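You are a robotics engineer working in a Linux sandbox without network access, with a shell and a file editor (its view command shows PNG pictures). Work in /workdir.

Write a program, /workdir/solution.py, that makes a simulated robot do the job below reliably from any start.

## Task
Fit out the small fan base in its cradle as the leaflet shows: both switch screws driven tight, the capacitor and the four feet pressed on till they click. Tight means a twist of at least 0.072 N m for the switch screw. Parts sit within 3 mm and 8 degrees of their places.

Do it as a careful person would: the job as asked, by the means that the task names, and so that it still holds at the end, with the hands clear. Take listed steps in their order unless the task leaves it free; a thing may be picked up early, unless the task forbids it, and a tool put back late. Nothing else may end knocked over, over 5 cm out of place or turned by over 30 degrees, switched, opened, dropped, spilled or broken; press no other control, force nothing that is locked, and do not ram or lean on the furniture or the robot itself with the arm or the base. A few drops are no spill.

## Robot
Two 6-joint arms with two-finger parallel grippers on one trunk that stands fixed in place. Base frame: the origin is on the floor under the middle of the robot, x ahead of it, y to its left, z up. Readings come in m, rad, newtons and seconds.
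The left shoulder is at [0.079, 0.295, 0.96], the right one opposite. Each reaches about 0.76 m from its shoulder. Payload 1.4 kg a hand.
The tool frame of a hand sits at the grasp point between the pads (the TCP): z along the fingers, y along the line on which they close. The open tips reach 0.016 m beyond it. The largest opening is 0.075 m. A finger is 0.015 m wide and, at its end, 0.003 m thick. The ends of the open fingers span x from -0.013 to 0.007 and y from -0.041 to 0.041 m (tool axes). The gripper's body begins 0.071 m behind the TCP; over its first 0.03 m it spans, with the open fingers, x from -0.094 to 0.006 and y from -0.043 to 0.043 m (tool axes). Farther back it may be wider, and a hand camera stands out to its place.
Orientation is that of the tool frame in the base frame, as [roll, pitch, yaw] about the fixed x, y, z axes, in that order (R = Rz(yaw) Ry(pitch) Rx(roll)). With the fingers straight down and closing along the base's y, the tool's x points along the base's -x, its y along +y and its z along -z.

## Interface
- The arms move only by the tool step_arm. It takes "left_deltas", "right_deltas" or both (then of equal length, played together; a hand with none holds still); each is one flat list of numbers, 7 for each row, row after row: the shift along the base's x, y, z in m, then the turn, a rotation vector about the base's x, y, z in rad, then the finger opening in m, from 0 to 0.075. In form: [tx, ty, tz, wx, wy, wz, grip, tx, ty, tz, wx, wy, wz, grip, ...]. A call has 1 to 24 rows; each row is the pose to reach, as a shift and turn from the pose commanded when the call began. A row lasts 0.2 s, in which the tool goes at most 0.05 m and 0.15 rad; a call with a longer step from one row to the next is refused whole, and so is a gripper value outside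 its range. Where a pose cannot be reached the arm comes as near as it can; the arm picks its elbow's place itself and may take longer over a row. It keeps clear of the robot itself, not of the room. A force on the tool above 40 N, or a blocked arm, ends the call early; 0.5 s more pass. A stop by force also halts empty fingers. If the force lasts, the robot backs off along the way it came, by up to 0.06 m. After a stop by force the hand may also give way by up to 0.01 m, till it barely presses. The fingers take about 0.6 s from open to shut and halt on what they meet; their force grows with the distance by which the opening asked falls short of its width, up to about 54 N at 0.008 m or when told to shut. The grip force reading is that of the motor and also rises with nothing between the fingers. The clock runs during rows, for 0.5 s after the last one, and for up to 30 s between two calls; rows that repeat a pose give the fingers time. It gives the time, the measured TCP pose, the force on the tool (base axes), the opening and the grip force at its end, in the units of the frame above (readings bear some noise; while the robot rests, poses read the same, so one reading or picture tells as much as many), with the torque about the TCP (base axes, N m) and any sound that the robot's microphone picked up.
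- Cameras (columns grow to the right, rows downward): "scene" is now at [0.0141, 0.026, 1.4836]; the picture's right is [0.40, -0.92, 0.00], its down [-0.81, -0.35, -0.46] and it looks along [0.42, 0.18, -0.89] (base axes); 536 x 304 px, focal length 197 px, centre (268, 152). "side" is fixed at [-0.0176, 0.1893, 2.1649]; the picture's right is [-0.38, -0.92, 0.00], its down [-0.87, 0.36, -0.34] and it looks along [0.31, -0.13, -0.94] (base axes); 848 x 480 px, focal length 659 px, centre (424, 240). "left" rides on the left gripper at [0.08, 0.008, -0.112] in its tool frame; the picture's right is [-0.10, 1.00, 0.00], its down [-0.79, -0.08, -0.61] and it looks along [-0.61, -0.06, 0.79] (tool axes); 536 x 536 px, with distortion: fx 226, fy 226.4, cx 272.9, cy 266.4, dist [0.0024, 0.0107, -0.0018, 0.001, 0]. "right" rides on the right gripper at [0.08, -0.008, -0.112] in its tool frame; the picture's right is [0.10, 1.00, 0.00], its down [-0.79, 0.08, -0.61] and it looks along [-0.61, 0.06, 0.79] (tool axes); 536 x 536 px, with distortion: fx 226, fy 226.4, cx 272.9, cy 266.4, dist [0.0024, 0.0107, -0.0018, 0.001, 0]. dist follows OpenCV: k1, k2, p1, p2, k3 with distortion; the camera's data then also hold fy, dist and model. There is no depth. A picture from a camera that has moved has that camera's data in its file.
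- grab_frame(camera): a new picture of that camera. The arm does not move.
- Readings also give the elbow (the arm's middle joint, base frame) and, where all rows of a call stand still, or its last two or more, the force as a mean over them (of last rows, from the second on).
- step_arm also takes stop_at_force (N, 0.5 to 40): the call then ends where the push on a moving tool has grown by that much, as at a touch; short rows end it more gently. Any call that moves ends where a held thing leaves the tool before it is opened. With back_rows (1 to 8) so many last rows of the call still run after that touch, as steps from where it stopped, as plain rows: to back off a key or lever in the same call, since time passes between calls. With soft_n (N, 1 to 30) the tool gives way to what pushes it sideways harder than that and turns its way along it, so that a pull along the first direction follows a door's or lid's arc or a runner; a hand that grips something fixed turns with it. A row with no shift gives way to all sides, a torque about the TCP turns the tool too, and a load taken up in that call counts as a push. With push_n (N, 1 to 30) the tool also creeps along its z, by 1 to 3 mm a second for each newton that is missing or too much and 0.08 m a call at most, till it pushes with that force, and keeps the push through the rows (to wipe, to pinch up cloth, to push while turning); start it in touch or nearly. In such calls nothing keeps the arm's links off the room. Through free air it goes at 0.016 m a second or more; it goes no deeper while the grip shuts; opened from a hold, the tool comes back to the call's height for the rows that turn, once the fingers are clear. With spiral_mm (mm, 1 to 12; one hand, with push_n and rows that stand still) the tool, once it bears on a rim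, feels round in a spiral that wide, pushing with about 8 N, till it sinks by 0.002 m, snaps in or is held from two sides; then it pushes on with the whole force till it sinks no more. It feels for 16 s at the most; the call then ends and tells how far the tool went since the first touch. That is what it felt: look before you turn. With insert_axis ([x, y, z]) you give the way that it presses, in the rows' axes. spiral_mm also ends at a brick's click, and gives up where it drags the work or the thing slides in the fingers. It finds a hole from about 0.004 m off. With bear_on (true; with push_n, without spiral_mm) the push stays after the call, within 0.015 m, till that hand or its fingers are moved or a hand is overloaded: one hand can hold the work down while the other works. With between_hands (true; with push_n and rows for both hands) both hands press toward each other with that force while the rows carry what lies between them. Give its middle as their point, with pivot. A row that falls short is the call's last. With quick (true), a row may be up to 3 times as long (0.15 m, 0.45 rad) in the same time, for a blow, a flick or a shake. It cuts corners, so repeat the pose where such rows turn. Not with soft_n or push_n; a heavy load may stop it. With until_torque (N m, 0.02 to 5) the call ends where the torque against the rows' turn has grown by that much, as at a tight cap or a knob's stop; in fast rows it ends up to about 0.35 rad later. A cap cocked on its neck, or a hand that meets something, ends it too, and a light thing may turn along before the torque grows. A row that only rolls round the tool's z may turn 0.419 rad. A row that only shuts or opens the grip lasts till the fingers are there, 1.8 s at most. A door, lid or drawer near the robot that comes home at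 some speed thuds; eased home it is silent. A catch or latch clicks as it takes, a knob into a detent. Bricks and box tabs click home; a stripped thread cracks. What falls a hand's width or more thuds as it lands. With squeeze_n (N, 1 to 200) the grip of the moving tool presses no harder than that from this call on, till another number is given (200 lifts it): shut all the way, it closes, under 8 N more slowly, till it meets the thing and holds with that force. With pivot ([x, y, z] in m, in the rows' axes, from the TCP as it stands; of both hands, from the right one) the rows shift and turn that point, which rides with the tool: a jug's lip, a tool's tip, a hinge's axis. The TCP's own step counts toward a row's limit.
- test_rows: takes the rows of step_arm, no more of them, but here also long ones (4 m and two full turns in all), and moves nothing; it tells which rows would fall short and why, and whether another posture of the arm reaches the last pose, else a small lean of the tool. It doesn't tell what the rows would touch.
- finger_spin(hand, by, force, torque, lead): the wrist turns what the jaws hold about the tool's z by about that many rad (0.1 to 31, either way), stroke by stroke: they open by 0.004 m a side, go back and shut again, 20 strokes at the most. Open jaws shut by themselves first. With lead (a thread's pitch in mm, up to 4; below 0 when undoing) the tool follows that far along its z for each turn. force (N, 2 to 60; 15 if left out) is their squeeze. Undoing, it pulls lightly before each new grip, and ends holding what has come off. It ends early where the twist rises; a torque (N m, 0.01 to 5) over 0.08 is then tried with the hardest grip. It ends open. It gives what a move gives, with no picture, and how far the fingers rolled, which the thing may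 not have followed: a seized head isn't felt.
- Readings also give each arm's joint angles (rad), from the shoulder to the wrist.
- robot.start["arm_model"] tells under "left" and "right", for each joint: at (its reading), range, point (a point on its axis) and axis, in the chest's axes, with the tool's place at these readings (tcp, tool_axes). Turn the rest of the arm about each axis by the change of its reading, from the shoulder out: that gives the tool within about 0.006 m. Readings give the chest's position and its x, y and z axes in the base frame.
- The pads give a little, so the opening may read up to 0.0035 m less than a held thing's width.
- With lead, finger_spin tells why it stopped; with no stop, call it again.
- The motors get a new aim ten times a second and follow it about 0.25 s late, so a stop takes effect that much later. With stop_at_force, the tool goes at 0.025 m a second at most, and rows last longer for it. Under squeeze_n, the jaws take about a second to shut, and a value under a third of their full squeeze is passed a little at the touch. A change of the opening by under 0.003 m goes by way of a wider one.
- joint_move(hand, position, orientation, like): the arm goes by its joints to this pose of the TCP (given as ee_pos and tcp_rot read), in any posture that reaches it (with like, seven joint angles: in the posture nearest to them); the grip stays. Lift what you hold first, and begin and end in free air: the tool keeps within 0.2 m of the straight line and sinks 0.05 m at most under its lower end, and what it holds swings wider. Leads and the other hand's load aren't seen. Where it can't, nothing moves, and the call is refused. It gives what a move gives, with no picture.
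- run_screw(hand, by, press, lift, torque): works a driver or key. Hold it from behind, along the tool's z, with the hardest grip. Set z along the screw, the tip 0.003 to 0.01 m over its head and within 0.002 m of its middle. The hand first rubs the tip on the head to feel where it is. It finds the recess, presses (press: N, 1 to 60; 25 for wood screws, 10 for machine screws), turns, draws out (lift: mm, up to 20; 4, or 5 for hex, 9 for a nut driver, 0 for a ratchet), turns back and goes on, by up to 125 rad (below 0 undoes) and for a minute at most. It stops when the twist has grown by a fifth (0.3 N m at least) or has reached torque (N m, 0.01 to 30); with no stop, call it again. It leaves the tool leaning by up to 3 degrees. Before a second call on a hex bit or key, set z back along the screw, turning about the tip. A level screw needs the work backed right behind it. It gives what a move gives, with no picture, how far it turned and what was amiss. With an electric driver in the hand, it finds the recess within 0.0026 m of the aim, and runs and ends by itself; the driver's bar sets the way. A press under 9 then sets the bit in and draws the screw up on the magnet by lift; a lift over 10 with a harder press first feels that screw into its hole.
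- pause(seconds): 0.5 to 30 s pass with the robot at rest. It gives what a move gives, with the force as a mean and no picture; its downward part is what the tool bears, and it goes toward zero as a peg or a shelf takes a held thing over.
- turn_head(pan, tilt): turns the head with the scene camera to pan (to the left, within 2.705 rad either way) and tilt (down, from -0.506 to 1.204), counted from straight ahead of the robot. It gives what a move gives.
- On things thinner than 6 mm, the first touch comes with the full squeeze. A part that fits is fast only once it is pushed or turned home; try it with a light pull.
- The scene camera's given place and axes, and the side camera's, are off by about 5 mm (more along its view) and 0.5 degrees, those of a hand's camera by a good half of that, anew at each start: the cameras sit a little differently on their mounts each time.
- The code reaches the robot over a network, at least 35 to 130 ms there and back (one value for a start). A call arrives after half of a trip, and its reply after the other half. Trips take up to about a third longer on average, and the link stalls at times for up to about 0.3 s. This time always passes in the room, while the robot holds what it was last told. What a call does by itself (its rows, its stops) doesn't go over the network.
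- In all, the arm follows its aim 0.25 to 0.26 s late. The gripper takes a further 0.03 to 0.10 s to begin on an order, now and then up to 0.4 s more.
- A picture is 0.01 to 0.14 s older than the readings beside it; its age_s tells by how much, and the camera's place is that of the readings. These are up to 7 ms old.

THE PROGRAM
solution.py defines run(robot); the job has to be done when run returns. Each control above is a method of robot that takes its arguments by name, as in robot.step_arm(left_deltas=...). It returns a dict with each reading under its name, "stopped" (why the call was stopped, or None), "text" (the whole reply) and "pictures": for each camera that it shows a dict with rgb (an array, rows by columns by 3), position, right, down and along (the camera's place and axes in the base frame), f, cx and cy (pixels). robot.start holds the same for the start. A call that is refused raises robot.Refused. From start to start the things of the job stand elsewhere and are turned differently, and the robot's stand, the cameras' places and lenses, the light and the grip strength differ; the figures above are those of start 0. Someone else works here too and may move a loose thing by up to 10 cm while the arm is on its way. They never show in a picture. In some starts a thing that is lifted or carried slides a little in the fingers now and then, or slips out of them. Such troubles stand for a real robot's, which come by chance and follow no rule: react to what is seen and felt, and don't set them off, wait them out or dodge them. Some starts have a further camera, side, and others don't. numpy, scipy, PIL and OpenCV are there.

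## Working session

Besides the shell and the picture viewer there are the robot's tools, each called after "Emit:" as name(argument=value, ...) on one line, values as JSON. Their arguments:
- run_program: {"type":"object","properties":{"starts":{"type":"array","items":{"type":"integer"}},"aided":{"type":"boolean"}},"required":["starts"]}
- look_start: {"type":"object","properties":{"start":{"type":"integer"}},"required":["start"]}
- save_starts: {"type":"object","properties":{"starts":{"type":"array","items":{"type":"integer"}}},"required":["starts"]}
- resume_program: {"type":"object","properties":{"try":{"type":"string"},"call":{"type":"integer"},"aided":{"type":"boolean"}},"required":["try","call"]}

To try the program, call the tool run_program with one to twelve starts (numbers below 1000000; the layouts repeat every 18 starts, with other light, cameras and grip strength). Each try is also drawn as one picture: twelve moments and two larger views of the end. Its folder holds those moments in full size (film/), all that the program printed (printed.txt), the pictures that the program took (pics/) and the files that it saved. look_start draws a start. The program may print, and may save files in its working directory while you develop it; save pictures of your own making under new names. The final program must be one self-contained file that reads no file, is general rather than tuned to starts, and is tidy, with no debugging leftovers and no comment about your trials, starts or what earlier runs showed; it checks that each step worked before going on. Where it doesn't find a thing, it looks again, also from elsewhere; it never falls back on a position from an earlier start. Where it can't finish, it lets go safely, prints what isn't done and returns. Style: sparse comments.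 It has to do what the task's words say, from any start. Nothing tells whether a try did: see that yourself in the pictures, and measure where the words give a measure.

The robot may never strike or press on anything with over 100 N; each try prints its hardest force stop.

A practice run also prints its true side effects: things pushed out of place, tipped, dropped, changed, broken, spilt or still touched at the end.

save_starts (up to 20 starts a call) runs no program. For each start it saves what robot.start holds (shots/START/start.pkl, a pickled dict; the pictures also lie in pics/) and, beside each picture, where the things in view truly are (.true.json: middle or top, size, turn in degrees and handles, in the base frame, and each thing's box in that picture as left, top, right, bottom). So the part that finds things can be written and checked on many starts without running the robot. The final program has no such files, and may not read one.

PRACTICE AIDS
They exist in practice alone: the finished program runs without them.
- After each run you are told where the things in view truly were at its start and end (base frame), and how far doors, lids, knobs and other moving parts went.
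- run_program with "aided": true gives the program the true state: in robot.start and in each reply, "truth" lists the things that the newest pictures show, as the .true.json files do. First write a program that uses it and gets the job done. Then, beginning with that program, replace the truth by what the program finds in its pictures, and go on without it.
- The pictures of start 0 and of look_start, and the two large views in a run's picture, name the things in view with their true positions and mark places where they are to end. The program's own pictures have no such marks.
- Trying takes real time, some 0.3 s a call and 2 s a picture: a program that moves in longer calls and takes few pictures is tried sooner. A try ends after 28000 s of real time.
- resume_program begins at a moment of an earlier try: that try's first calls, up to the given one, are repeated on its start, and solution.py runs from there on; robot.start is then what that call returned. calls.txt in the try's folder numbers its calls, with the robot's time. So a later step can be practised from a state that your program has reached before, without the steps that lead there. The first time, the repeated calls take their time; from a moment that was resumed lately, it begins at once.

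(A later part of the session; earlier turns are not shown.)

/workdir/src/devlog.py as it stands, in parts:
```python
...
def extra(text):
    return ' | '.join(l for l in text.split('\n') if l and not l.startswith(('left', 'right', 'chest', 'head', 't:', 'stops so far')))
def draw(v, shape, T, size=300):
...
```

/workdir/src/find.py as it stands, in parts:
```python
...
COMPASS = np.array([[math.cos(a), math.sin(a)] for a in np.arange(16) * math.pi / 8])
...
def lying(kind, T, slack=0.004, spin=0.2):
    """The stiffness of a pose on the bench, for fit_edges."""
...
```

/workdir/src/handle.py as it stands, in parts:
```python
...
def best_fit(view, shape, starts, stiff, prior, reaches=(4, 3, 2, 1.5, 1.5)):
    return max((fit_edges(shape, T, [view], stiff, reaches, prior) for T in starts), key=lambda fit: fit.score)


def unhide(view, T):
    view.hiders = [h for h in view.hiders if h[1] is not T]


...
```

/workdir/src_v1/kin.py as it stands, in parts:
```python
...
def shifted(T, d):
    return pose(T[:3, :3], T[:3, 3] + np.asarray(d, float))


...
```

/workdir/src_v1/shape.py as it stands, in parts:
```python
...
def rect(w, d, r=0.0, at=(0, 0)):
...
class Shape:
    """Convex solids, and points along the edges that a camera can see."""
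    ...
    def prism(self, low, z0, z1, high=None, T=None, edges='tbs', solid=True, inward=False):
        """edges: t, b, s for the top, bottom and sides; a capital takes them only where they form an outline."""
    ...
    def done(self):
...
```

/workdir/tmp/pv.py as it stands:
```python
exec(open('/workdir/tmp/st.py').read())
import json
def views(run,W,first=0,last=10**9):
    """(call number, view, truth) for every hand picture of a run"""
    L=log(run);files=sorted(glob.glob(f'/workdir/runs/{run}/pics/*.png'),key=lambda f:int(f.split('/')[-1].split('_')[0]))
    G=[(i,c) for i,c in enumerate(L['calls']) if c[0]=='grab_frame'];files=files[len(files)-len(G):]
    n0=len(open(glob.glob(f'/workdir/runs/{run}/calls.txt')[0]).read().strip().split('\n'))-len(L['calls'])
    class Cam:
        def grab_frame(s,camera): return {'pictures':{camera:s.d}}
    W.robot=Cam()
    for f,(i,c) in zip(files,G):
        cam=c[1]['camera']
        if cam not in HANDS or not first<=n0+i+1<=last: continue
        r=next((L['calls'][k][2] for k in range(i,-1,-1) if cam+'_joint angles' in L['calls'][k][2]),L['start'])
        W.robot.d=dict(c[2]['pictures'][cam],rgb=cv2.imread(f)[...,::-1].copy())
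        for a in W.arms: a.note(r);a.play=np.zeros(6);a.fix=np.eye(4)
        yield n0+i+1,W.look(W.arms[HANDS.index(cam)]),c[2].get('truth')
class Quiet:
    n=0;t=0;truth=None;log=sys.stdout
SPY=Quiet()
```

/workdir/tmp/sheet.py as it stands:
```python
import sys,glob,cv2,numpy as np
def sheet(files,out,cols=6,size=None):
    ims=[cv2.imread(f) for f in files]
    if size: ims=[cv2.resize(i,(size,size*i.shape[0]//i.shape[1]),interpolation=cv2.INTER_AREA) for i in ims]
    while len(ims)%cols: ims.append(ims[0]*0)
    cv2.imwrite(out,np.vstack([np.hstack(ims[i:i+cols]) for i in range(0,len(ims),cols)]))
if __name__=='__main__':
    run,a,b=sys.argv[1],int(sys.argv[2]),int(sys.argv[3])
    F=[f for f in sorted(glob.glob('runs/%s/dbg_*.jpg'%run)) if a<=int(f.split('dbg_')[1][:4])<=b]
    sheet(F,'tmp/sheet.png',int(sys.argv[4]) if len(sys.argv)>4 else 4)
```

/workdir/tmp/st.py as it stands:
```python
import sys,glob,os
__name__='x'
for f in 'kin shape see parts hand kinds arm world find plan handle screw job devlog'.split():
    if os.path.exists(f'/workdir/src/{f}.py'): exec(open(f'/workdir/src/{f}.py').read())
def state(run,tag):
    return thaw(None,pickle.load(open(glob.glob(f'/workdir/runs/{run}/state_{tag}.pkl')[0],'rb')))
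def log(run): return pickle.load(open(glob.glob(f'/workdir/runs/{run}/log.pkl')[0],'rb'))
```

```bash
cd /workdir && awk '$1>=417' runs/029_start56/log.txt | grep -E " end |TIGHT|arrived|take|relay|direct|first|slide" | cut -c1-175 | awk 'NR<=8 || NR>=24' | head -40; echo; awk '$1>=243' runs/029_start60/log.txt | grep -E " end |TIGHT|arrived|take|relay|direct|first|slide" | cut -c1-175 | awk 'NR<=8 || NR>=24' | head -18
```

```text
417 424s first left 56.0 0.1 [ 32.5 -37.5]
426 438s take driver left off 0.7 gap 22.3 [([0.713, 0.274, 0.811], -47.0, 1)]
429 440s relay [-56.  -81.   76.8] left 40.00000000000001 0.1
460 476s take driver left off 0.9 gap 21.7 [([0.451, 0.331, 0.868], -38.0, 9)]
482 499s  end 0 [ 0.2 -0.1 -5. ] sunk 5.0 felt [0.08, 0.11, 0.05] lean 41 [(0.797, -69.0)]
493 514s  end 1 [ 0.8 -0.2 -5.1] sunk 3.8 felt [0.1, 0.08, 0.07] lean 41 [(0.797, -160.0)]
510 533s  end 2 [ 0.9 -0.1 -5.5] sunk 3.6 felt [0.08, 0.11, 0.08] lean 41 [(0.797, 110.0)]
525 551s  end 3 [ 0.6 -0.1 -5.7] sunk 3.3 felt [0.06, 0.12, 0.1] lean 41 [(0.796, 21.0)]
803 862s  end 19 [ 0.7  0.2 -9.1] sunk 3.1 felt [0.07, 0.09, 0.06] lean 48 [(0.793, 16.0)]
822 882s  end 20 [ 1.   0.1 -9.5] sunk 3.2 felt [0.1, 0.07, 0.05] lean 49 [(0.793, -74.0)]
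841 903s  end 21 [ 1.1  0.1 -9.7] sunk 3.2 felt [0.09, 0.1, 0.09] lean 49 [(0.793, -156.0)]
858 922s  end 22 [  1.3   0.2 -10.1] sunk 3.3 felt [0.11, 0.08, 0.07] lean 50 [(0.793, 106.0)]
879 944s  end 23 [  1.4   0.2 -10.1] sunk 3.0 felt [0.08, 0.13, 0.05] lean 51 [(0.792, 17.0)]
880 945s relay [-56.  -81.   76.8] left 40.00000000000001 0.1
917 986s take driver left off 0.8 gap 22.0 [([0.451, 0.331, 0.868], -33.0, 10)]
939 1008s  end 24 [ 1.   0.  -8.3] sunk 1.1 felt [0.1, 0.15, 0.31] lean 40 [(0.792, -59.0)]
952 1022s  end 25 [ 0.2 -0.1 -8.2] sunk 2.0 felt [0.45] lean 40 [(0.792, -73.0)]
953 1024s TIGHT 25
954 1026s not arrived [-27.1   8.7   5.  218.1 139.3 -93. ]
957 1029s   slide 0.002
965 1036s  end 0 [-0.5  1.8 -8.2] sunk 8.2 felt [] lean 40 [(0.811, -44.0)]
979 1047s  end 1 [-1.   2.4 -7.6] sunk 7.5 felt [] lean 40 [(0.811, -45.0)]
991 1057s  end 2 [ 0.7  2.1 -7.6] sunk 7.5 felt [] lean 40 [(0.811, -45.0)]
1010 1076s  end 3 [ -8.7  10.9 -13.7] sunk 13.2 felt [0.05, 0.07, 0.08] lean 40 [(0.811, -45.0)]
1020 1087s  end 4 [ -1.2   6.6 -11.2] sunk 10.9 felt [] lean 40 [(0.812, -45.0)]
1036 1099s  end 5 [-1.1  1.2 -9.3] sunk 9.2 felt [] lean 40 [(0.812, -45.0)]
1050 1110s  end 6 [ 3.5  2.8 -8.9] sunk 8.8 felt [] lean 40 [(0.812, -45.0)]
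1071 1131s  end 7 [ -9.7   8.7 -13.6] sunk 13.1 felt [0.14, 0.06, 0.08] lean 40 [(0.812, -47.0)]
1085 1145s  end 8 [  1.2   5.5 -10.1] sunk 9.9 felt [] lean 40 [(0.812, -47.0)]
1099 1156s  end 9 [-4.6  0.3 -8.7] sunk 8.7 felt [] lean 40 [(0.812, -47.0)]
1111 1166s  end 10 [ 0.1  0.5 -9.2] sunk 9.2 felt [] lean 40 [(0.812, -47.0)]
1125 1177s  end 11 [-4.6  4.5 -9.3] sunk 9.1 felt [] lean 40 [(0.812, -47.0)]
1139 1188s  end 12 [-0.9  2.7 -7.7] sunk 7.6 felt [] lean 40 [(0.812, -47.0)]

    say('move', thing.name, arm.name, 'cost %.1f' % move.cost, 'tilt %.0f' % math.degrees(math.acos(-move.take[2, 2])), move.rest, move.drop, 'rough' * move.rough)
243 342s first right 48.0 0.1 [ 58.3 -26.7]
254 363s take driver right off 0.7 gap 22.1 [([0.637, -0.121, 0.811], -72.0, 0)]
257 365s relay [-56.  -81.   76.8] left 48.0 0.1
298 411s take driver left off 0.7 gap 21.0 [([0.46, 0.11, 0.869], -43.0, 0)]
324 436s  end 0 [-0.   0.2 -3.9] sunk 3.9 felt [0.08, 0.08, 0.07] lean 48 [(0.797, -174.0)]
345 457s  end 1 [ 0.7 -0.  -4.2] sunk 3.6 felt [0.08, 0.1, 0.08] lean 48 [(0.797, 95.0)]
362 476s  end 2 [ 0.6  0.  -4.3] sunk 3.2 felt [0.07, 0.11, 0.09] lean 49 [(0.797, 5.0)]
618 770s  end 18 [ 2.1  0.  -7.8] sunk 3.3 felt [0.09, 0.08, 0.06] lean 57 [(0.793, 0.0)]
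639 792s  end 19 [ 2.   0.  -7.8] sunk 3.0 felt [0.06, 0.11, 0.1] lean 58 [(0.793, -88.0)]
656 811s  end 20 [ 2.5 -0.1 -7.9] sunk 3.0 felt [0.12, 0.06, 0.06] lean 59 [(0.793, -179.0)]
677 833s  end 21 [ 3.6  0.  -8. ] sunk 2.9 felt [0.09, 0.07, 0.06] lean 61 [(0.793, 92.0)]
688 849s  end 22 [ 3.3  0.  -7.8] sunk 2.7 felt [0.09, 0.09, 0.1] lean 62 [(0.793, 1.0)]
709 871s  end 23 [ 3.3  0.  -7.9] sunk 2.8 felt [0.1, 0.08, 0.08] lean 64 [(0.792, -88.0)]
710 872s relay [-56.  -81.   76.8] left 48.0 0.1
737 907s take driver left off 0.9 gap 20.6 [([0.452, 0.113, 0.868], -50.0, 9)]
759 929s  end 24 [ 1.4 -0.1 -8.5] sunk 3.4 felt [0.13, 0.25, 0.5] lean 48 [(0.792, -166.0)]
760 931s TIGHT 24
```

```bash
cd /workdir && awk '$1>=755 && $1<=800' runs/029_start60/log.txt | cut -c1-175; cat > tmp/calls.py <<'EOF'
exec(open('/workdir/tmp/st.py').read())
L=log(sys.argv[1]);a,b=int(sys.argv[2]),int(sys.argv[3])
for i in range(a-1,b):
    k,kw,o=L['calls'][i]
    if k=='grab_frame':
        T=[(t['name'][-8:],t['centre'],t['yaw'],t['tilt']) for t in o.get('truth') or [] if 'centre' in t and any(w in t['name'] for w in sys.argv[4:])]
        print(i+1,'pic',*T);continue
    h='left' if 'left_deltas' in kw or kw.get('hand')=='left' else 'right'
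    print(i+1,k[:4],h,len(kw.get(h+'_deltas',[]))//7,np.array(o[h+'_ee_pos'])*1e3,'F',o[h+'_wrist_force'],'T',o[h+'_ft_torque'],'gap',o[h+'_finger_gap'],extra(o['text'])[:80])
EOF
python tmp/calls.py 029_start56 948 958 base 'piano switch' driver;  python tmp/calls.py 029_start60 754 764 base 'piano switch' driver
```

```text
755 923s  dip 24 [ 0.4  0.1 -2.3] aside [0. 0.]
759 929s  end 24 [ 1.4 -0.1 -8.5] sunk 3.4 felt [0.13, 0.25, 0.5] lean 48 [(0.792, -166.0)]
760 931s TIGHT 24
775 947s  point 0.8 n 5 q2 1.68 [ 1.1 -0.2  4. ]
777 948s  dip 0 [ -3.1   2.4 -10.6] aside [0. 0.]
778 948s  end 0 [ -1.    3.5 -10.7] sunk 10.6 felt [] lean 49 [(0.815, -165.0)]
785 955s  point 0.4 n 2 q2 1.67 [ 1.6 -0.8  5. ]
787 957s  dip 1 [-2.4  2.  -8.8] aside [0. 0.]
788 957s  end 1 [-0.6  2.9 -8.8] sunk 8.8 felt [] lean 49 [(0.812, -165.0)]
797 965s  point 0.6 n 3 q2 1.68 [ 1.1 -1.2  4.4]
799 966s  dip 2 [-0.8  2.  -7.9] aside [2.5 0. ]
800 966s  end 2 [ 0.6  1.9 -7.9] sunk 7.9 felt [] lean 49 [(0.81, -165.0)]
948 pic ('o switch', [0.417, 0.404, 0.804], -45.0, 0) ('se plate', [0.248, 0.639, 0.757], 67.0, 6)
949 step left 3 [375.5 446.1 897. ] F [-5.8, -0.6, 3.3] T [-0.14, -0.06, -0.01] gap 0.0219 
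950 pic ('o switch', [0.417, 0.404, 0.804], -45.0, 0) ('se plate', [0.248, 0.639, 0.757], 67.0, 6)
951 step left 8 [374.7 447.2 894.8] F [3.2, -0.6, 6.4] T [-0.05, 0.08, 0.45] gap 0.0219 
952 pic ('o switch', [0.417, 0.404, 0.804], -45.0, 0) ('se plate', [0.248, 0.639, 0.757], 67.0, 6) ('ewdriver', [0.373, 0.447, 0.863], 9.0, 1)
953 step left 3 [375.9 446.  901.4] F [1.4, 0.7, -6.2] T [0.06, -0.16, 0.02] gap 0.0219 
954 step left 10 [402.3 394.  936.2] F [-4.6, 4.9, 5.3] T [0.46, 0.76, -0.01] gap 0.0219 
955 join left 0 [399.2 396.5 937.1] F [0.7, 0.2, 0.1] T [0.06, 0.05, 0.0] gap 0.0216 
956 step left 8 [459.  361.7 933.1] F [1.5, -0.5, 1.7] T [0.04, 0.08, -0.03] gap 0.0215 
957 pic ('o switch', [0.415, 0.396, 0.822], -37.0, 8) ('se plate', [0.248, 0.639, 0.757], 67.0, 6) ('ewdriver', [0.46, 0.365, 0.9], 33.0, 9)
958 step left 3 [459.  360.  909.2] F [0.4, -0.6, 1.5] T [0.04, 0.1, -0.04] gap 0.0215 
754 step left 3 [482.7 250.5 900.2] F [-5.0, 1.0, 3.7] T [-0.09, 0.02, 0.03] gap 0.0206 
755 pic ('o switch', [0.48, 0.191, 0.804], -90.0, 0) ('se plate', [0.554, 0.496, 0.755], 95.0, 5) ('ewdriver', [0.48, 0.25, 0.864], 25.0, 1)
756 step left 8 [481.1 251.7 903.4] F [3.0, -2.2, 7.0] T [0.0, 0.3, 0.13] gap 0.0206 
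757 step left 7 [482.4 252.7 903.7] F [-7.3, -1.3, 7.8] T [0.0, 0.21, 0.25] gap 0.0206 
758 step left 7 [483.8 254.  901.2] F [-5.1, -2.3, 5.2] T [-0.01, 0.1, 0.5] gap 0.0206 
759 pic ('o switch', [0.481, 0.191, 0.804], -90.0, 0) ('se plate', [0.554, 0.496, 0.755], 95.0, 5)
760 step left 3 [483.7 251.6 907. ] F [0.4, -0.1, -7.4] T [-0.14, -0.25, 0.08] gap 0.0206 
761 step left 22 [479.1 127.  930.3] F [1.3, -1.0, 1.5] T [0.02, 0.12, -0.06] gap 0.0206 
762 pic ('o switch', [0.454, 0.195, 0.822], -85.0, 0) ('se plate', [0.554, 0.496, 0.755], 95.0, 5) ('ewdriver', [0.479, 0.132, 0.893], 10.0, 2)
763 step left 3 [479.6 123.8 913.4] F [2.1, -0.3, 2.0] T [-0.02, 0.08, -0.08] gap 0.0206 
764 step left 8 [480.1 124.9 912.4] F [0.5, 0.4, -1.2] T [-0.05, -0.01, -0.05] gap 0.0206 
```

```bash
cd /workdir && awk '$1>=291 && $1<=409' runs/029_start36/log.txt | cut -c1-190 | head -40; grep -A9 "^409.*EXC" runs/029_start36/log.txt | tail -5 | cut -c1-150;  python tmp/sheet.py 029_start36 292 409 5
```

```text
291 359s confirm screw share 0.58 presence 0.62 base 0.00 [-1.7  1.8 -0.9]
291 359s grip no longer fits
291 359s move screw right cost 15.0 tilt 71 None 0.0 rough
291 359s EXC Traceback (most recent call last):
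291 359s STEP 5 real 414 s
291 359s CHECKPOINT 5
291 359s EXC ose))), key=lambda p: sum(costs[i][k] for k, i in enumerate(p)) + 0.01 * costs[p[0]][0])
291 359s STEP 6 real 1 s
291 359s CHECKPOINT 6
291 359s move plate left cost 1.8 tilt 17 None 0.0 
295 374s confirm plate share 0.72 presence 1.00 base 0.00 [-3.3  4.2 -0.4]
315 390s take plate left q2 0.93 slack 24 room 12 off 0.7 n 8 [-0.2  0.1  0.6  9.  21.  -1.8] gap 47.1 of 40.0 share 0.72 base 0.00
317 393s move plate left cost 5.1 tilt 46 None 0.0 
319 396s confirm plate share 0.84 presence 1.00 base 0.00 [-0.31  0.56 -0.11]
325 402s take plate left q2 1.86 slack 24 room 12 off 0.8 n 1 [-0.6  0.3  0.4 21.5 -2.2  1.1] gap 47.1 of 40.0 share 0.73 base 0.00
327 404s move plate left cost 6.8 tilt 17 None 0.0 
329 408s confirm plate share 0.74 presence 1.00 base 0.00 [-2.4 -0.8 -0.6]
335 414s take plate left q2 0.99 slack 24 room 12 off 0.9 n 1 [ 0.9  0.5  0.2 -7.9  5.5 -3.4] gap 47.1 of 40.0 share 0.75 base 0.00
337 416s move plate left cost 5.1 tilt 12 None 0.0 
339 421s confirm plate share 0.83 presence 1.00 base 0.00 [ 0.65 -0.54  0.41]
362 439s take plate left q2 0.45 slack 24 room 12 off 8.2 n 10 [ 1.6 -4.6 -7.5 34.3  7.2  4.2] gap 36.0 of 12.0 share 0.87 base 0.00
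364 442s move plate left cost 9.6 tilt 57 None 0.0 
366 448s confirm plate share 0.74 presence 0.99 base 0.00 [-1.1 -1.8  1.4]
382 459s take plate left q2 2.07 slack 9 room 4 off 7.0 n 6 [ -8.    1.1  -0.3   7.7 -34.1   6.6] gap 49.0 of 40.0 share 0.76 base 0.00
384 462s move plate left cost 6.6 tilt 35 None 0.0 
386 468s confirm plate share 0.64 presence 1.00 base 0.56 [-4.1  0.3 -0.9]
386 468s grip no longer fits
386 468s move plate left cost 11.0 tilt 16 None 0.0 
388 473s confirm plate share 0.71 presence 1.00 base 0.00 [-1.3  1.3 -0.2]
404 486s take plate left q2 1.02 slack 24 room 12 off 0.6 n 6 [ -0.   -0.3  -0.3 -14.9  -2.    7.5] gap 47.1 of 40.0 share 0.72 base 0.00
406 489s move plate left cost 5.7 tilt 29 None 0.0 
408 493s confirm plate share 0.65 presence 0.99 base 0.38 [-1.   3.3 -0.2]
408 493s grip no longer fits
408 493s move plate left cost 2.2 tilt 31 None 0.0 rough
409 493s EXC on.py", line 820, in follow
409 493s STEP 11 real 176 s
409 493s CHECKPOINT 11
              ~~~~~~~~~~~~~~~~~~~^^^^^^^^^^^^^^^^^^^^^^^^^^^^^^^^^^^^^^^^^^^^^^^^^^^^^^^^^^^^^^^^^^^
  File "solution.py", line 2567, in g
    o = f(**kw); s.t = o.get('t', s.t)
```

View /workdir/tmp/sheet.png

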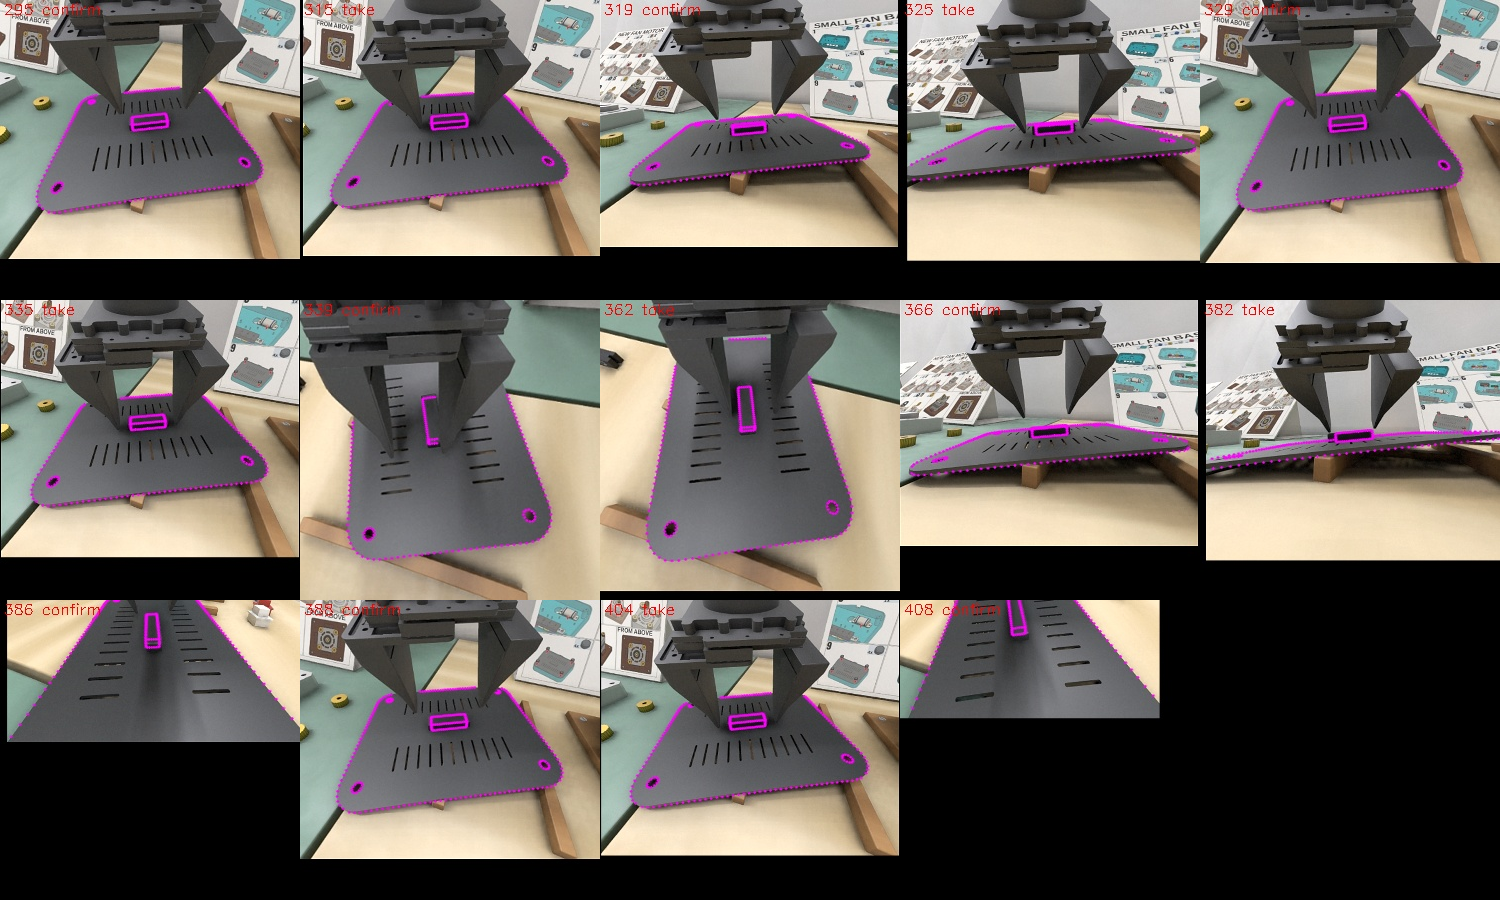

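```bash
cd /workdir && tail -2 runs/029_start36/calls.txt | cut -c1-400; grep -A14 "^409.*EXC" runs/029_start36/log.txt | tail -9 | cut -c1-250; grep -A12 "^291.*EXC Trace" runs/029_start36/log.txt | cut -c1-150 | tail -9;  grep -A12 "^243.*EXC Trace" runs/029_start60/log.txt | cut -c1-150 | tail -9; grep -h "take plate" runs/029_*/log.txt | cut -c1-150
cat > tmp/rib.py <<'EOF'
exec(open('/workdir/tmp/pv.py').read())
W=state('029_start36','6');P=[t for t in W.things if t.name=='plate'][0];out=[]
for n,v,tr in views('029_start36',W,292,390):
    if n in (295,319,339,362,366,386):
        unhide(v,P.T)
        f=best_fit(v,P.shape,[shifted(P.T,np.r_[d,0]*0.0035) for d in ((0,0),*COMPASS[::4])],lying(P.kind,P.T,0.004,0.1),P.T,(6,5,4,3,2,1.5,1.5));P.T=f.T
        rib=Shape(4).prism(rect(12,48),3.2,12.4).done()
        out.append(draw(v,rib,f.T,420))
cv2.imwrite('tmp/o.png',np.vstack([np.hstack(out[:3]),np.hstack(out[3:6])]))
EOF
python tmp/rib.py
```

```text
407 492.7 s step_arm
408 492.8 s grab_frame
  File "solution.py", line 2567, in g
    o = f(**kw); s.t = o.get('t', s.t)
           ~~~~~~~~~~~~^^
Refused: 0.16560965023884586 is not a number from 0 to 0.075

  File "solution.py", line 1938, in fit_part
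    carry_out(bench, *choose(bench, seat), seat)
    ~~~~~~~~~^^^^^^^^^^^^^^^^^^^^^^^^^^^^^^^^^^^
  File "solution.py", line 1903, in carry_out
    if not take(bench, move, thing):
           ~~~~^^^^^^^^^^^^^^^^^^^^
  File "solution.py", line 1579, in take
    back = way_out(bench, arm, move.take, hand_balls(round(gap / MM), arm.side), thing)
  File "solution.py", line 1557, in way_out
  File "solution.py", line 1938, in fit_part
    carry_out(bench, *choose(bench, seat), seat)
    ~~~~~~~~~^^^^^^^^^^^^^^^^^^^^^^^^^^^^^^^^^^^
  File "solution.py", line 1900, in carry_out
    say('move', thing.name, arm.name, 'cost %.1f' % move.cost, 'tilt %.0f' % math.degrees(math.acos(-move.take[2, 2])), move.rest, move.drop, 'rough' 
                                                                                          ~~~~~~~~~^^^^^^^^^^^^^^^^^^
ValueError: math domain error

243 342s STEP 6 real 112 s
315 390s take plate left q2 0.93 slack 24 room 12 off 0.7 n 8 [-0.2  0.1  0.6  9.  21.  -1.8] gap 47.1 of 40.0 share 0.72 base 0.00
325 402s take plate left q2 1.86 slack 24 room 12 off 0.8 n 1 [-0.6  0.3  0.4 21.5 -2.2  1.1] gap 47.1 of 40.0 share 0.73 base 0.00
335 414s take plate left q2 0.99 slack 24 room 12 off 0.9 n 1 [ 0.9  0.5  0.2 -7.9  5.5 -3.4] gap 47.1 of 40.0 share 0.75 base 0.00
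362 439s take plate left q2 0.45 slack 24 room 12 off 8.2 n 10 [ 1.6 -4.6 -7.5 34.3  7.2  4.2] gap 36.0 of 12.0 share 0.87 base 0.00
382 459s take plate left q2 2.07 slack 9 room 4 off 7.0 n 6 [ -8.    1.1  -0.3   7.7 -34.1   6.6] gap 49.0 of 40.0 share 0.76 base 0.00
404 486s take plate left q2 1.02 slack 24 room 12 off 0.6 n 6 [ -0.   -0.3  -0.3 -14.9  -2.    7.5] gap 47.1 of 40.0 share 0.72 base 0.00
186 245s take plate left q2 0.84 slack 24 room 12 off 0.4 n 2 [-0.6  0.1  0.1  2.  -1.4  1.2] gap 13.1 of 12.0 share 0.87 base 0.00
298 355s take plate left q2 1.27 slack 24 room 12 off 0.9 n 4 [-0.2 -0.1 -1.   3.   2.6 -0.3] gap 13.2 of 12.0 share 0.86 base 0.00
376 428s take plate left q2 1.48 slack 24 room 12 off 0.4 n 2 [-0.2 -0.4  0.2 -4.3 -7.3 -4.7] gap 46.8 of 40.0 share 0.73 base 0.00
388 440s take plate left q2 1.33 slack 24 room 12 off 1.0 n 2 [-0.9  0.8  0.1 -1.3 -6.3  0.7] gap 46.8 of 40.0 share 0.73 base 0.00
419 464s take plate left q2 1.76 slack 9 room 4 off 2.0 n 11 [ -2.    0.2  -0.7  -9.5 -34.5   6.5] gap 46.8 of 40.0 share 0.69 base 0.00
431 479s take plate left q2 0.76 slack 24 room 12 off 0.9 n 2 [-0.2 -0.7  0.8 -4.1  1.2 -4.5] gap 46.8 of 40.0 share 0.70 base 0.44
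298 384s take plate left q2 1.04 slack 24 room 12 off 0.5 n 2 [-0.  -0.  -0.5 -9.2  6.  -2. ] gap 46.8 of 40.0 share 0.68 base 0.51
326 409s take plate left q2 0.49 slack 24 room 12 off 1.4 n 10 [ -0.8   1.    0.1  -5.5  49.7 -14.4] gap 13.3 of 12.0 share 0.57 base 0.00
357 449s take plate left q2 1.51 slack 24 room 12 off 0.7 n 3 [ 0.   0.2  0.8 -5.5 -1.2  2.6] gap 47.2 of 40.0 share 0.81 base 0.76
367 461s take plate left q2 2.50 slack 24 room 12 off 0.6 n 1 [-0.3 -0.5 -0.2  7.5 -1.7  3.9] gap 46.8 of 40.0 share 0.21 base 0.10
375 472s take plate left q2 1.51 slack 24 room 12 off 0.9 n 0 [-0.1  0.8 -0.4  0.9 -2.1 -8.1] gap 47.2 of 40.0 share 0.77 base 0.81
385 483s take plate left q2 2.43 slack 24 room 12 off 0.6 n 1 [ 0.7  0.2  0.   2.9  8.1 -2.3] gap 47.2 of 40.0 share 0.74 base 0.65
406 501s take plate left q2 1.32 slack 9 room 4 off 0.7 n 6 [-0.9 -0.1 -0.3 -1.  -8.4 -3.4] gap 47.2 of 40.0 share 0.79 base 0.88
691 717s take plate left q2 1.34 slack 24 room 12 off 0.9 n 3 [-0.3  0.3  1.1 -2.7 -4.6 -0.5] gap 13.0 of 12.0 share 0.32 base 0.61
```

View /workdir/tmp/o.png

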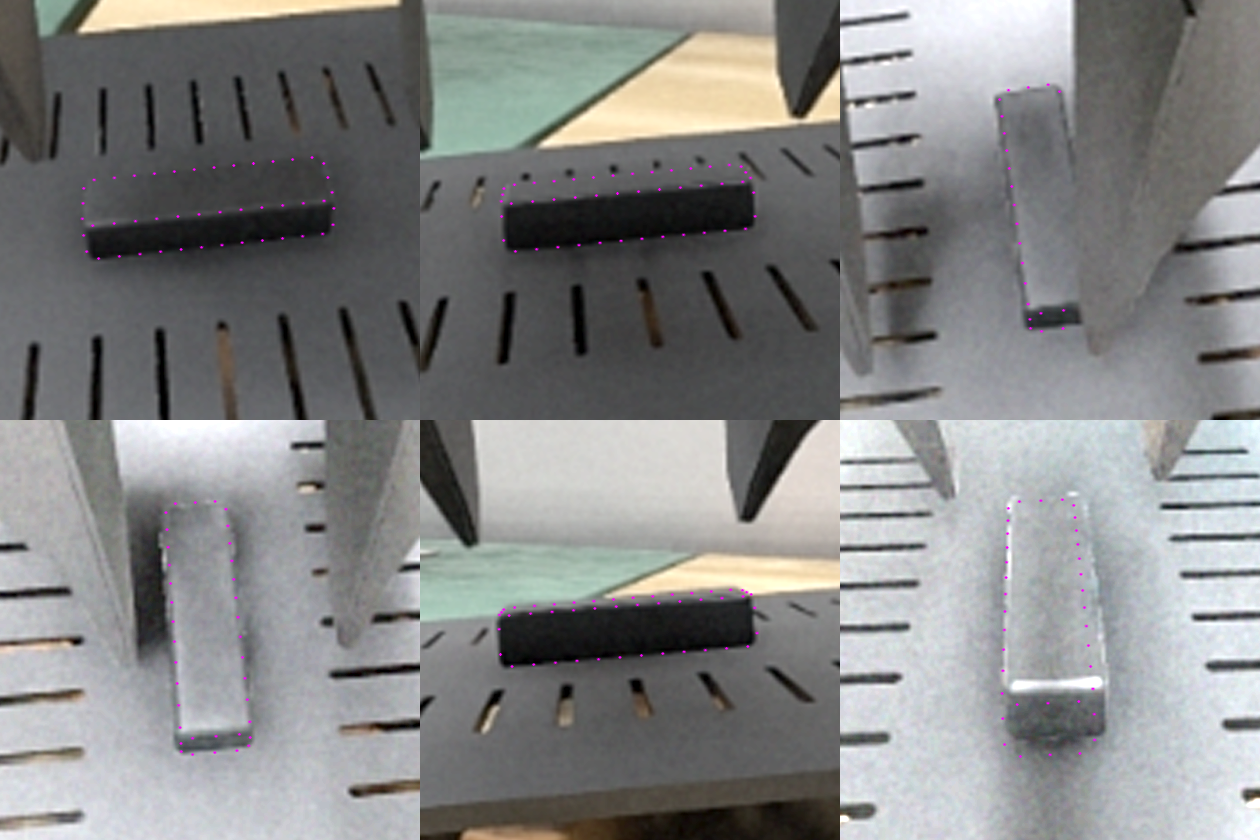

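```bash
cd /workdir && awk '$1>=88 && $1<=290' runs/029_start36/log.txt | cut -c1-190; python tmp/sheet.py 029_start36 88 290 5;  python tmp/calls.py 029_start36 89 121 'switch screw' | cut -c1-140
```

```text
88 139s check switch share 0.89 n 249 base 0.98 [ 0.4  0.3  0.7  7.8 -8.7 -1.9] TRUE [0, -3, 0] tilt 0
88 139s STEP 4 real 103 s
88 139s CHECKPOINT 4
88 139s move screw right cost 2.7 tilt 56 None 0.0 rough
92 156s confirm screw share 0.77 presence 0.75 base 0.00 [ 1.1 -4.1 -1.4]
119 176s take screw right q2 0.57 slack 16 room 5 off 2.7 n 11 [  1.5   0.8   1.7  -8.2 -11.2   7. ] gap 25.1 of 9.5 share 0.36 base 0.00
121 179s move screw right cost 4.9 tilt 57 None 0.0 rough
123 184s confirm screw share 0.77 presence 0.74 base 0.00 [-1.5  0.3 -0.5]
163 213s take screw right q2 0.60 slack 12 room 5 off 11.4 n 17 [ -9.3  -5.7   0.6 -11.3 -16.8   4.7] gap 21.1 of 9.5 share 0.53 base 0.00
165 217s move screw right cost 5.8 tilt 57 None 0.0 rough
167 223s confirm screw share 0.87 presence 0.73 base 0.00 [ 2.9 -1.6  0. ]
210 257s   !! step_arm stopped in row 3 (right hand): the force on the tool passed its limit at 40 N (the readings are from after the stop); the commanded pose is now the measured one
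215 260s take screw right q2 0.57 slack 6 room 3 off 3.7 n 20 [ 3.   1.2  1.   1.1 -7.1  4.8] gap 15.2 of 9.5 share 0.00 base 0.00
217 263s move screw right cost 8.0 tilt 58 None 0.0 rough
219 269s confirm screw share 0.33 presence 0.19 base 0.71 [3.4 0.6 0.5]
219 269s search [] missing ['screw']
224 283s search [('screw', 1, 0.5)] missing []
225 285s not arrived [ -25.5   54.6 -265.8  256.8  -54.7  -21.5]
228 287s search [('screw', 1, 0.5)] missing []
228 287s move screw right cost 11.2 tilt 62 None 0.0 rough
233 306s confirm screw share 0.43 presence 0.66 base 0.00 [-1.7 -1.8 -0.8]
285 344s take screw right q2 0.52 slack 6 room -5 off 14.1 n 22 [ -8.1  10.   -1.1 -45.4 -26.7   9.8] gap 15.2 of 9.2 share 0.43 base 0.00
287 347s move screw right cost 12.7 tilt 58 None 0.0 rough
289 352s confirm screw share 0.62 presence 0.85 base 0.00 [-1.9  3.4 -0.5]
289 352s grip no longer fits
289 352s move screw right cost 12.3 tilt 59 None 0.0 rough
89 step left 16 [ 237.1  547.2 1081.6] F [2.3, 1.8, 3.5] T [0.01, -0.1, 0.05] gap 0.0431 
90 step right 24 [ 689.5 -130.3  925.6] F [-13.1, -2.4, -0.7] T [-0.05, 0.06, -0.12] gap 0.0251 
91 step right 10 [667.6  27.1 791.1] F [0.8, 0.5, 1.4] T [-0.04, 0.14, -0.04] gap 0.0251 
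92 pic ('ch screw', [0.695, 0.029, 0.748], -19.0, 0) ('ch screw', [0.642, 0.002, 0.748], -19.0, 0)
93 step right 4 [675.5  21.7 783.7] F [-13.1, -5.5, 2.6] T [0.02, 0.01, -0.06] gap 0.0251 
94 step right 5 [683.5  24.7 772.6] F [-11.4, -3.5, 2.7] T [0.08, -0.07, -0.03] gap 0.0251 
95 pic ('ch screw', [0.695, 0.029, 0.748], -19.0, 0) ('ch screw', [0.642, 0.002, 0.748], -19.0, 0)
96 step right 3 [686.9  20.  774.4] F [-2.7, 0.2, -0.1] T [-0.03, 0.03, -0.04] gap 0.0251 
97 pic ('ch screw', [0.695, 0.029, 0.748], -19.0, 0) ('ch screw', [0.642, 0.002, 0.748], -19.0, 0)
98 step right 3 [689.   21.2 766.5] F [-12.8, -6.2, 2.9] T [0.03, -0.07, -0.03] gap 0.0251 
99 pic ('ch screw', [0.695, 0.029, 0.748], -19.0, 0) ('ch screw', [0.642, 0.002, 0.748], -19.0, 0)
100 step right 3 [689.   22.5 768.4] F [-2.0, -1.3, 0.1] T [0.01, -0.02, -0.01] gap 0.0251 
101 pic ('ch screw', [0.695, 0.029, 0.748], -19.0, 0) ('ch screw', [0.642, 0.002, 0.748], -19.0, 0)
102 step right 3 [690.3  21.5 768.8] F [4.3, 2.4, 0.0] T [-0.06, 0.08, 0.04] gap 0.0251 
103 pic ('ch screw', [0.695, 0.029, 0.748], -19.0, 0) ('ch screw', [0.642, 0.002, 0.748], -19.0, 0)
104 step right 3 [696.4  24.5 780.9] F [-8.5, -4.6, 1.5] T [0.05, -0.02, -0.04] gap 0.0251 
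105 pic ('ch screw', [0.695, 0.029, 0.748], -20.0, 0) ('ch screw', [0.642, 0.002, 0.748], -19.0, 0)
106 step right 3 [689.   20.8 765.1] F [10.4, 4.2, -1.9] T [0.01, 0.12, 0.03] gap 0.0251 
107 pic ('ch screw', [0.695, 0.029, 0.748], -20.0, 0) ('ch screw', [0.642, 0.002, 0.748], -19.0, 0)
108 step right 3 [689.6  21.5 766. ] F [-1.9, -0.4, -0.1] T [0.0, -0.04, -0.01] gap 0.0251 
109 pic ('ch screw', [0.695, 0.029, 0.748], -20.0, 0) ('ch screw', [0.642, 0.002, 0.748], -19.0, 0)
110 step right 3 [689.8  21.8 766.4] F [4.0, 2.8, -0.4] T [0.0, 0.0, -0.03] gap 0.0251 
111 pic ('ch screw', [0.695, 0.029, 0.748], -20.0, 0) ('ch screw', [0.642, 0.002, 0.748], -19.0, 0)
112 step right 3 [690.3  21.  766.5] F [2.0, 0.9, -0.9] T [-0.05, 0.01, -0.02] gap 0.0251 
113 pic ('ch screw', [0.695, 0.029, 0.748], -20.0, 0) ('ch screw', [0.642, 0.002, 0.748], -19.0, 0)
114 step right 3 [689.8  21.4 766.8] F [1.2, 0.7, -0.4] T [0.03, 0.01, 0.0] gap 0.0251 
115 pic ('ch screw', [0.695, 0.029, 0.748], -20.0, 0) ('ch screw', [0.642, 0.002, 0.748], -19.0, 0)
116 step right 3 [692.6  24.5 774.6] F [-8.6, -4.4, 1.2] T [0.04, -0.02, 0.04] gap 0.0251 
117 pic ('ch screw', [0.695, 0.029, 0.748], -20.0, 0) ('ch screw', [0.642, 0.002, 0.748], -19.0, 0)
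118 step right 3 [690.8  24.6 765.2] F [8.2, 3.9, -1.4] T [0.02, 0.05, 0.03] gap 0.0251 
119 pic ('ch screw', [0.695, 0.029, 0.748], -20.0, 0) ('ch screw', [0.642, 0.002, 0.748], -19.0, 0)
120 step right 2 [690.6  24.9 765.1] F [7.4, 4.3, -2.3] T [-0.03, 0.05, -0.03] gap 0.0251 
121 step right 6 [676.1  21.8 805.9] F [13.0, 4.3, -2.8] T [0.01, 0.1, 0.03] gap 0.0251 
```

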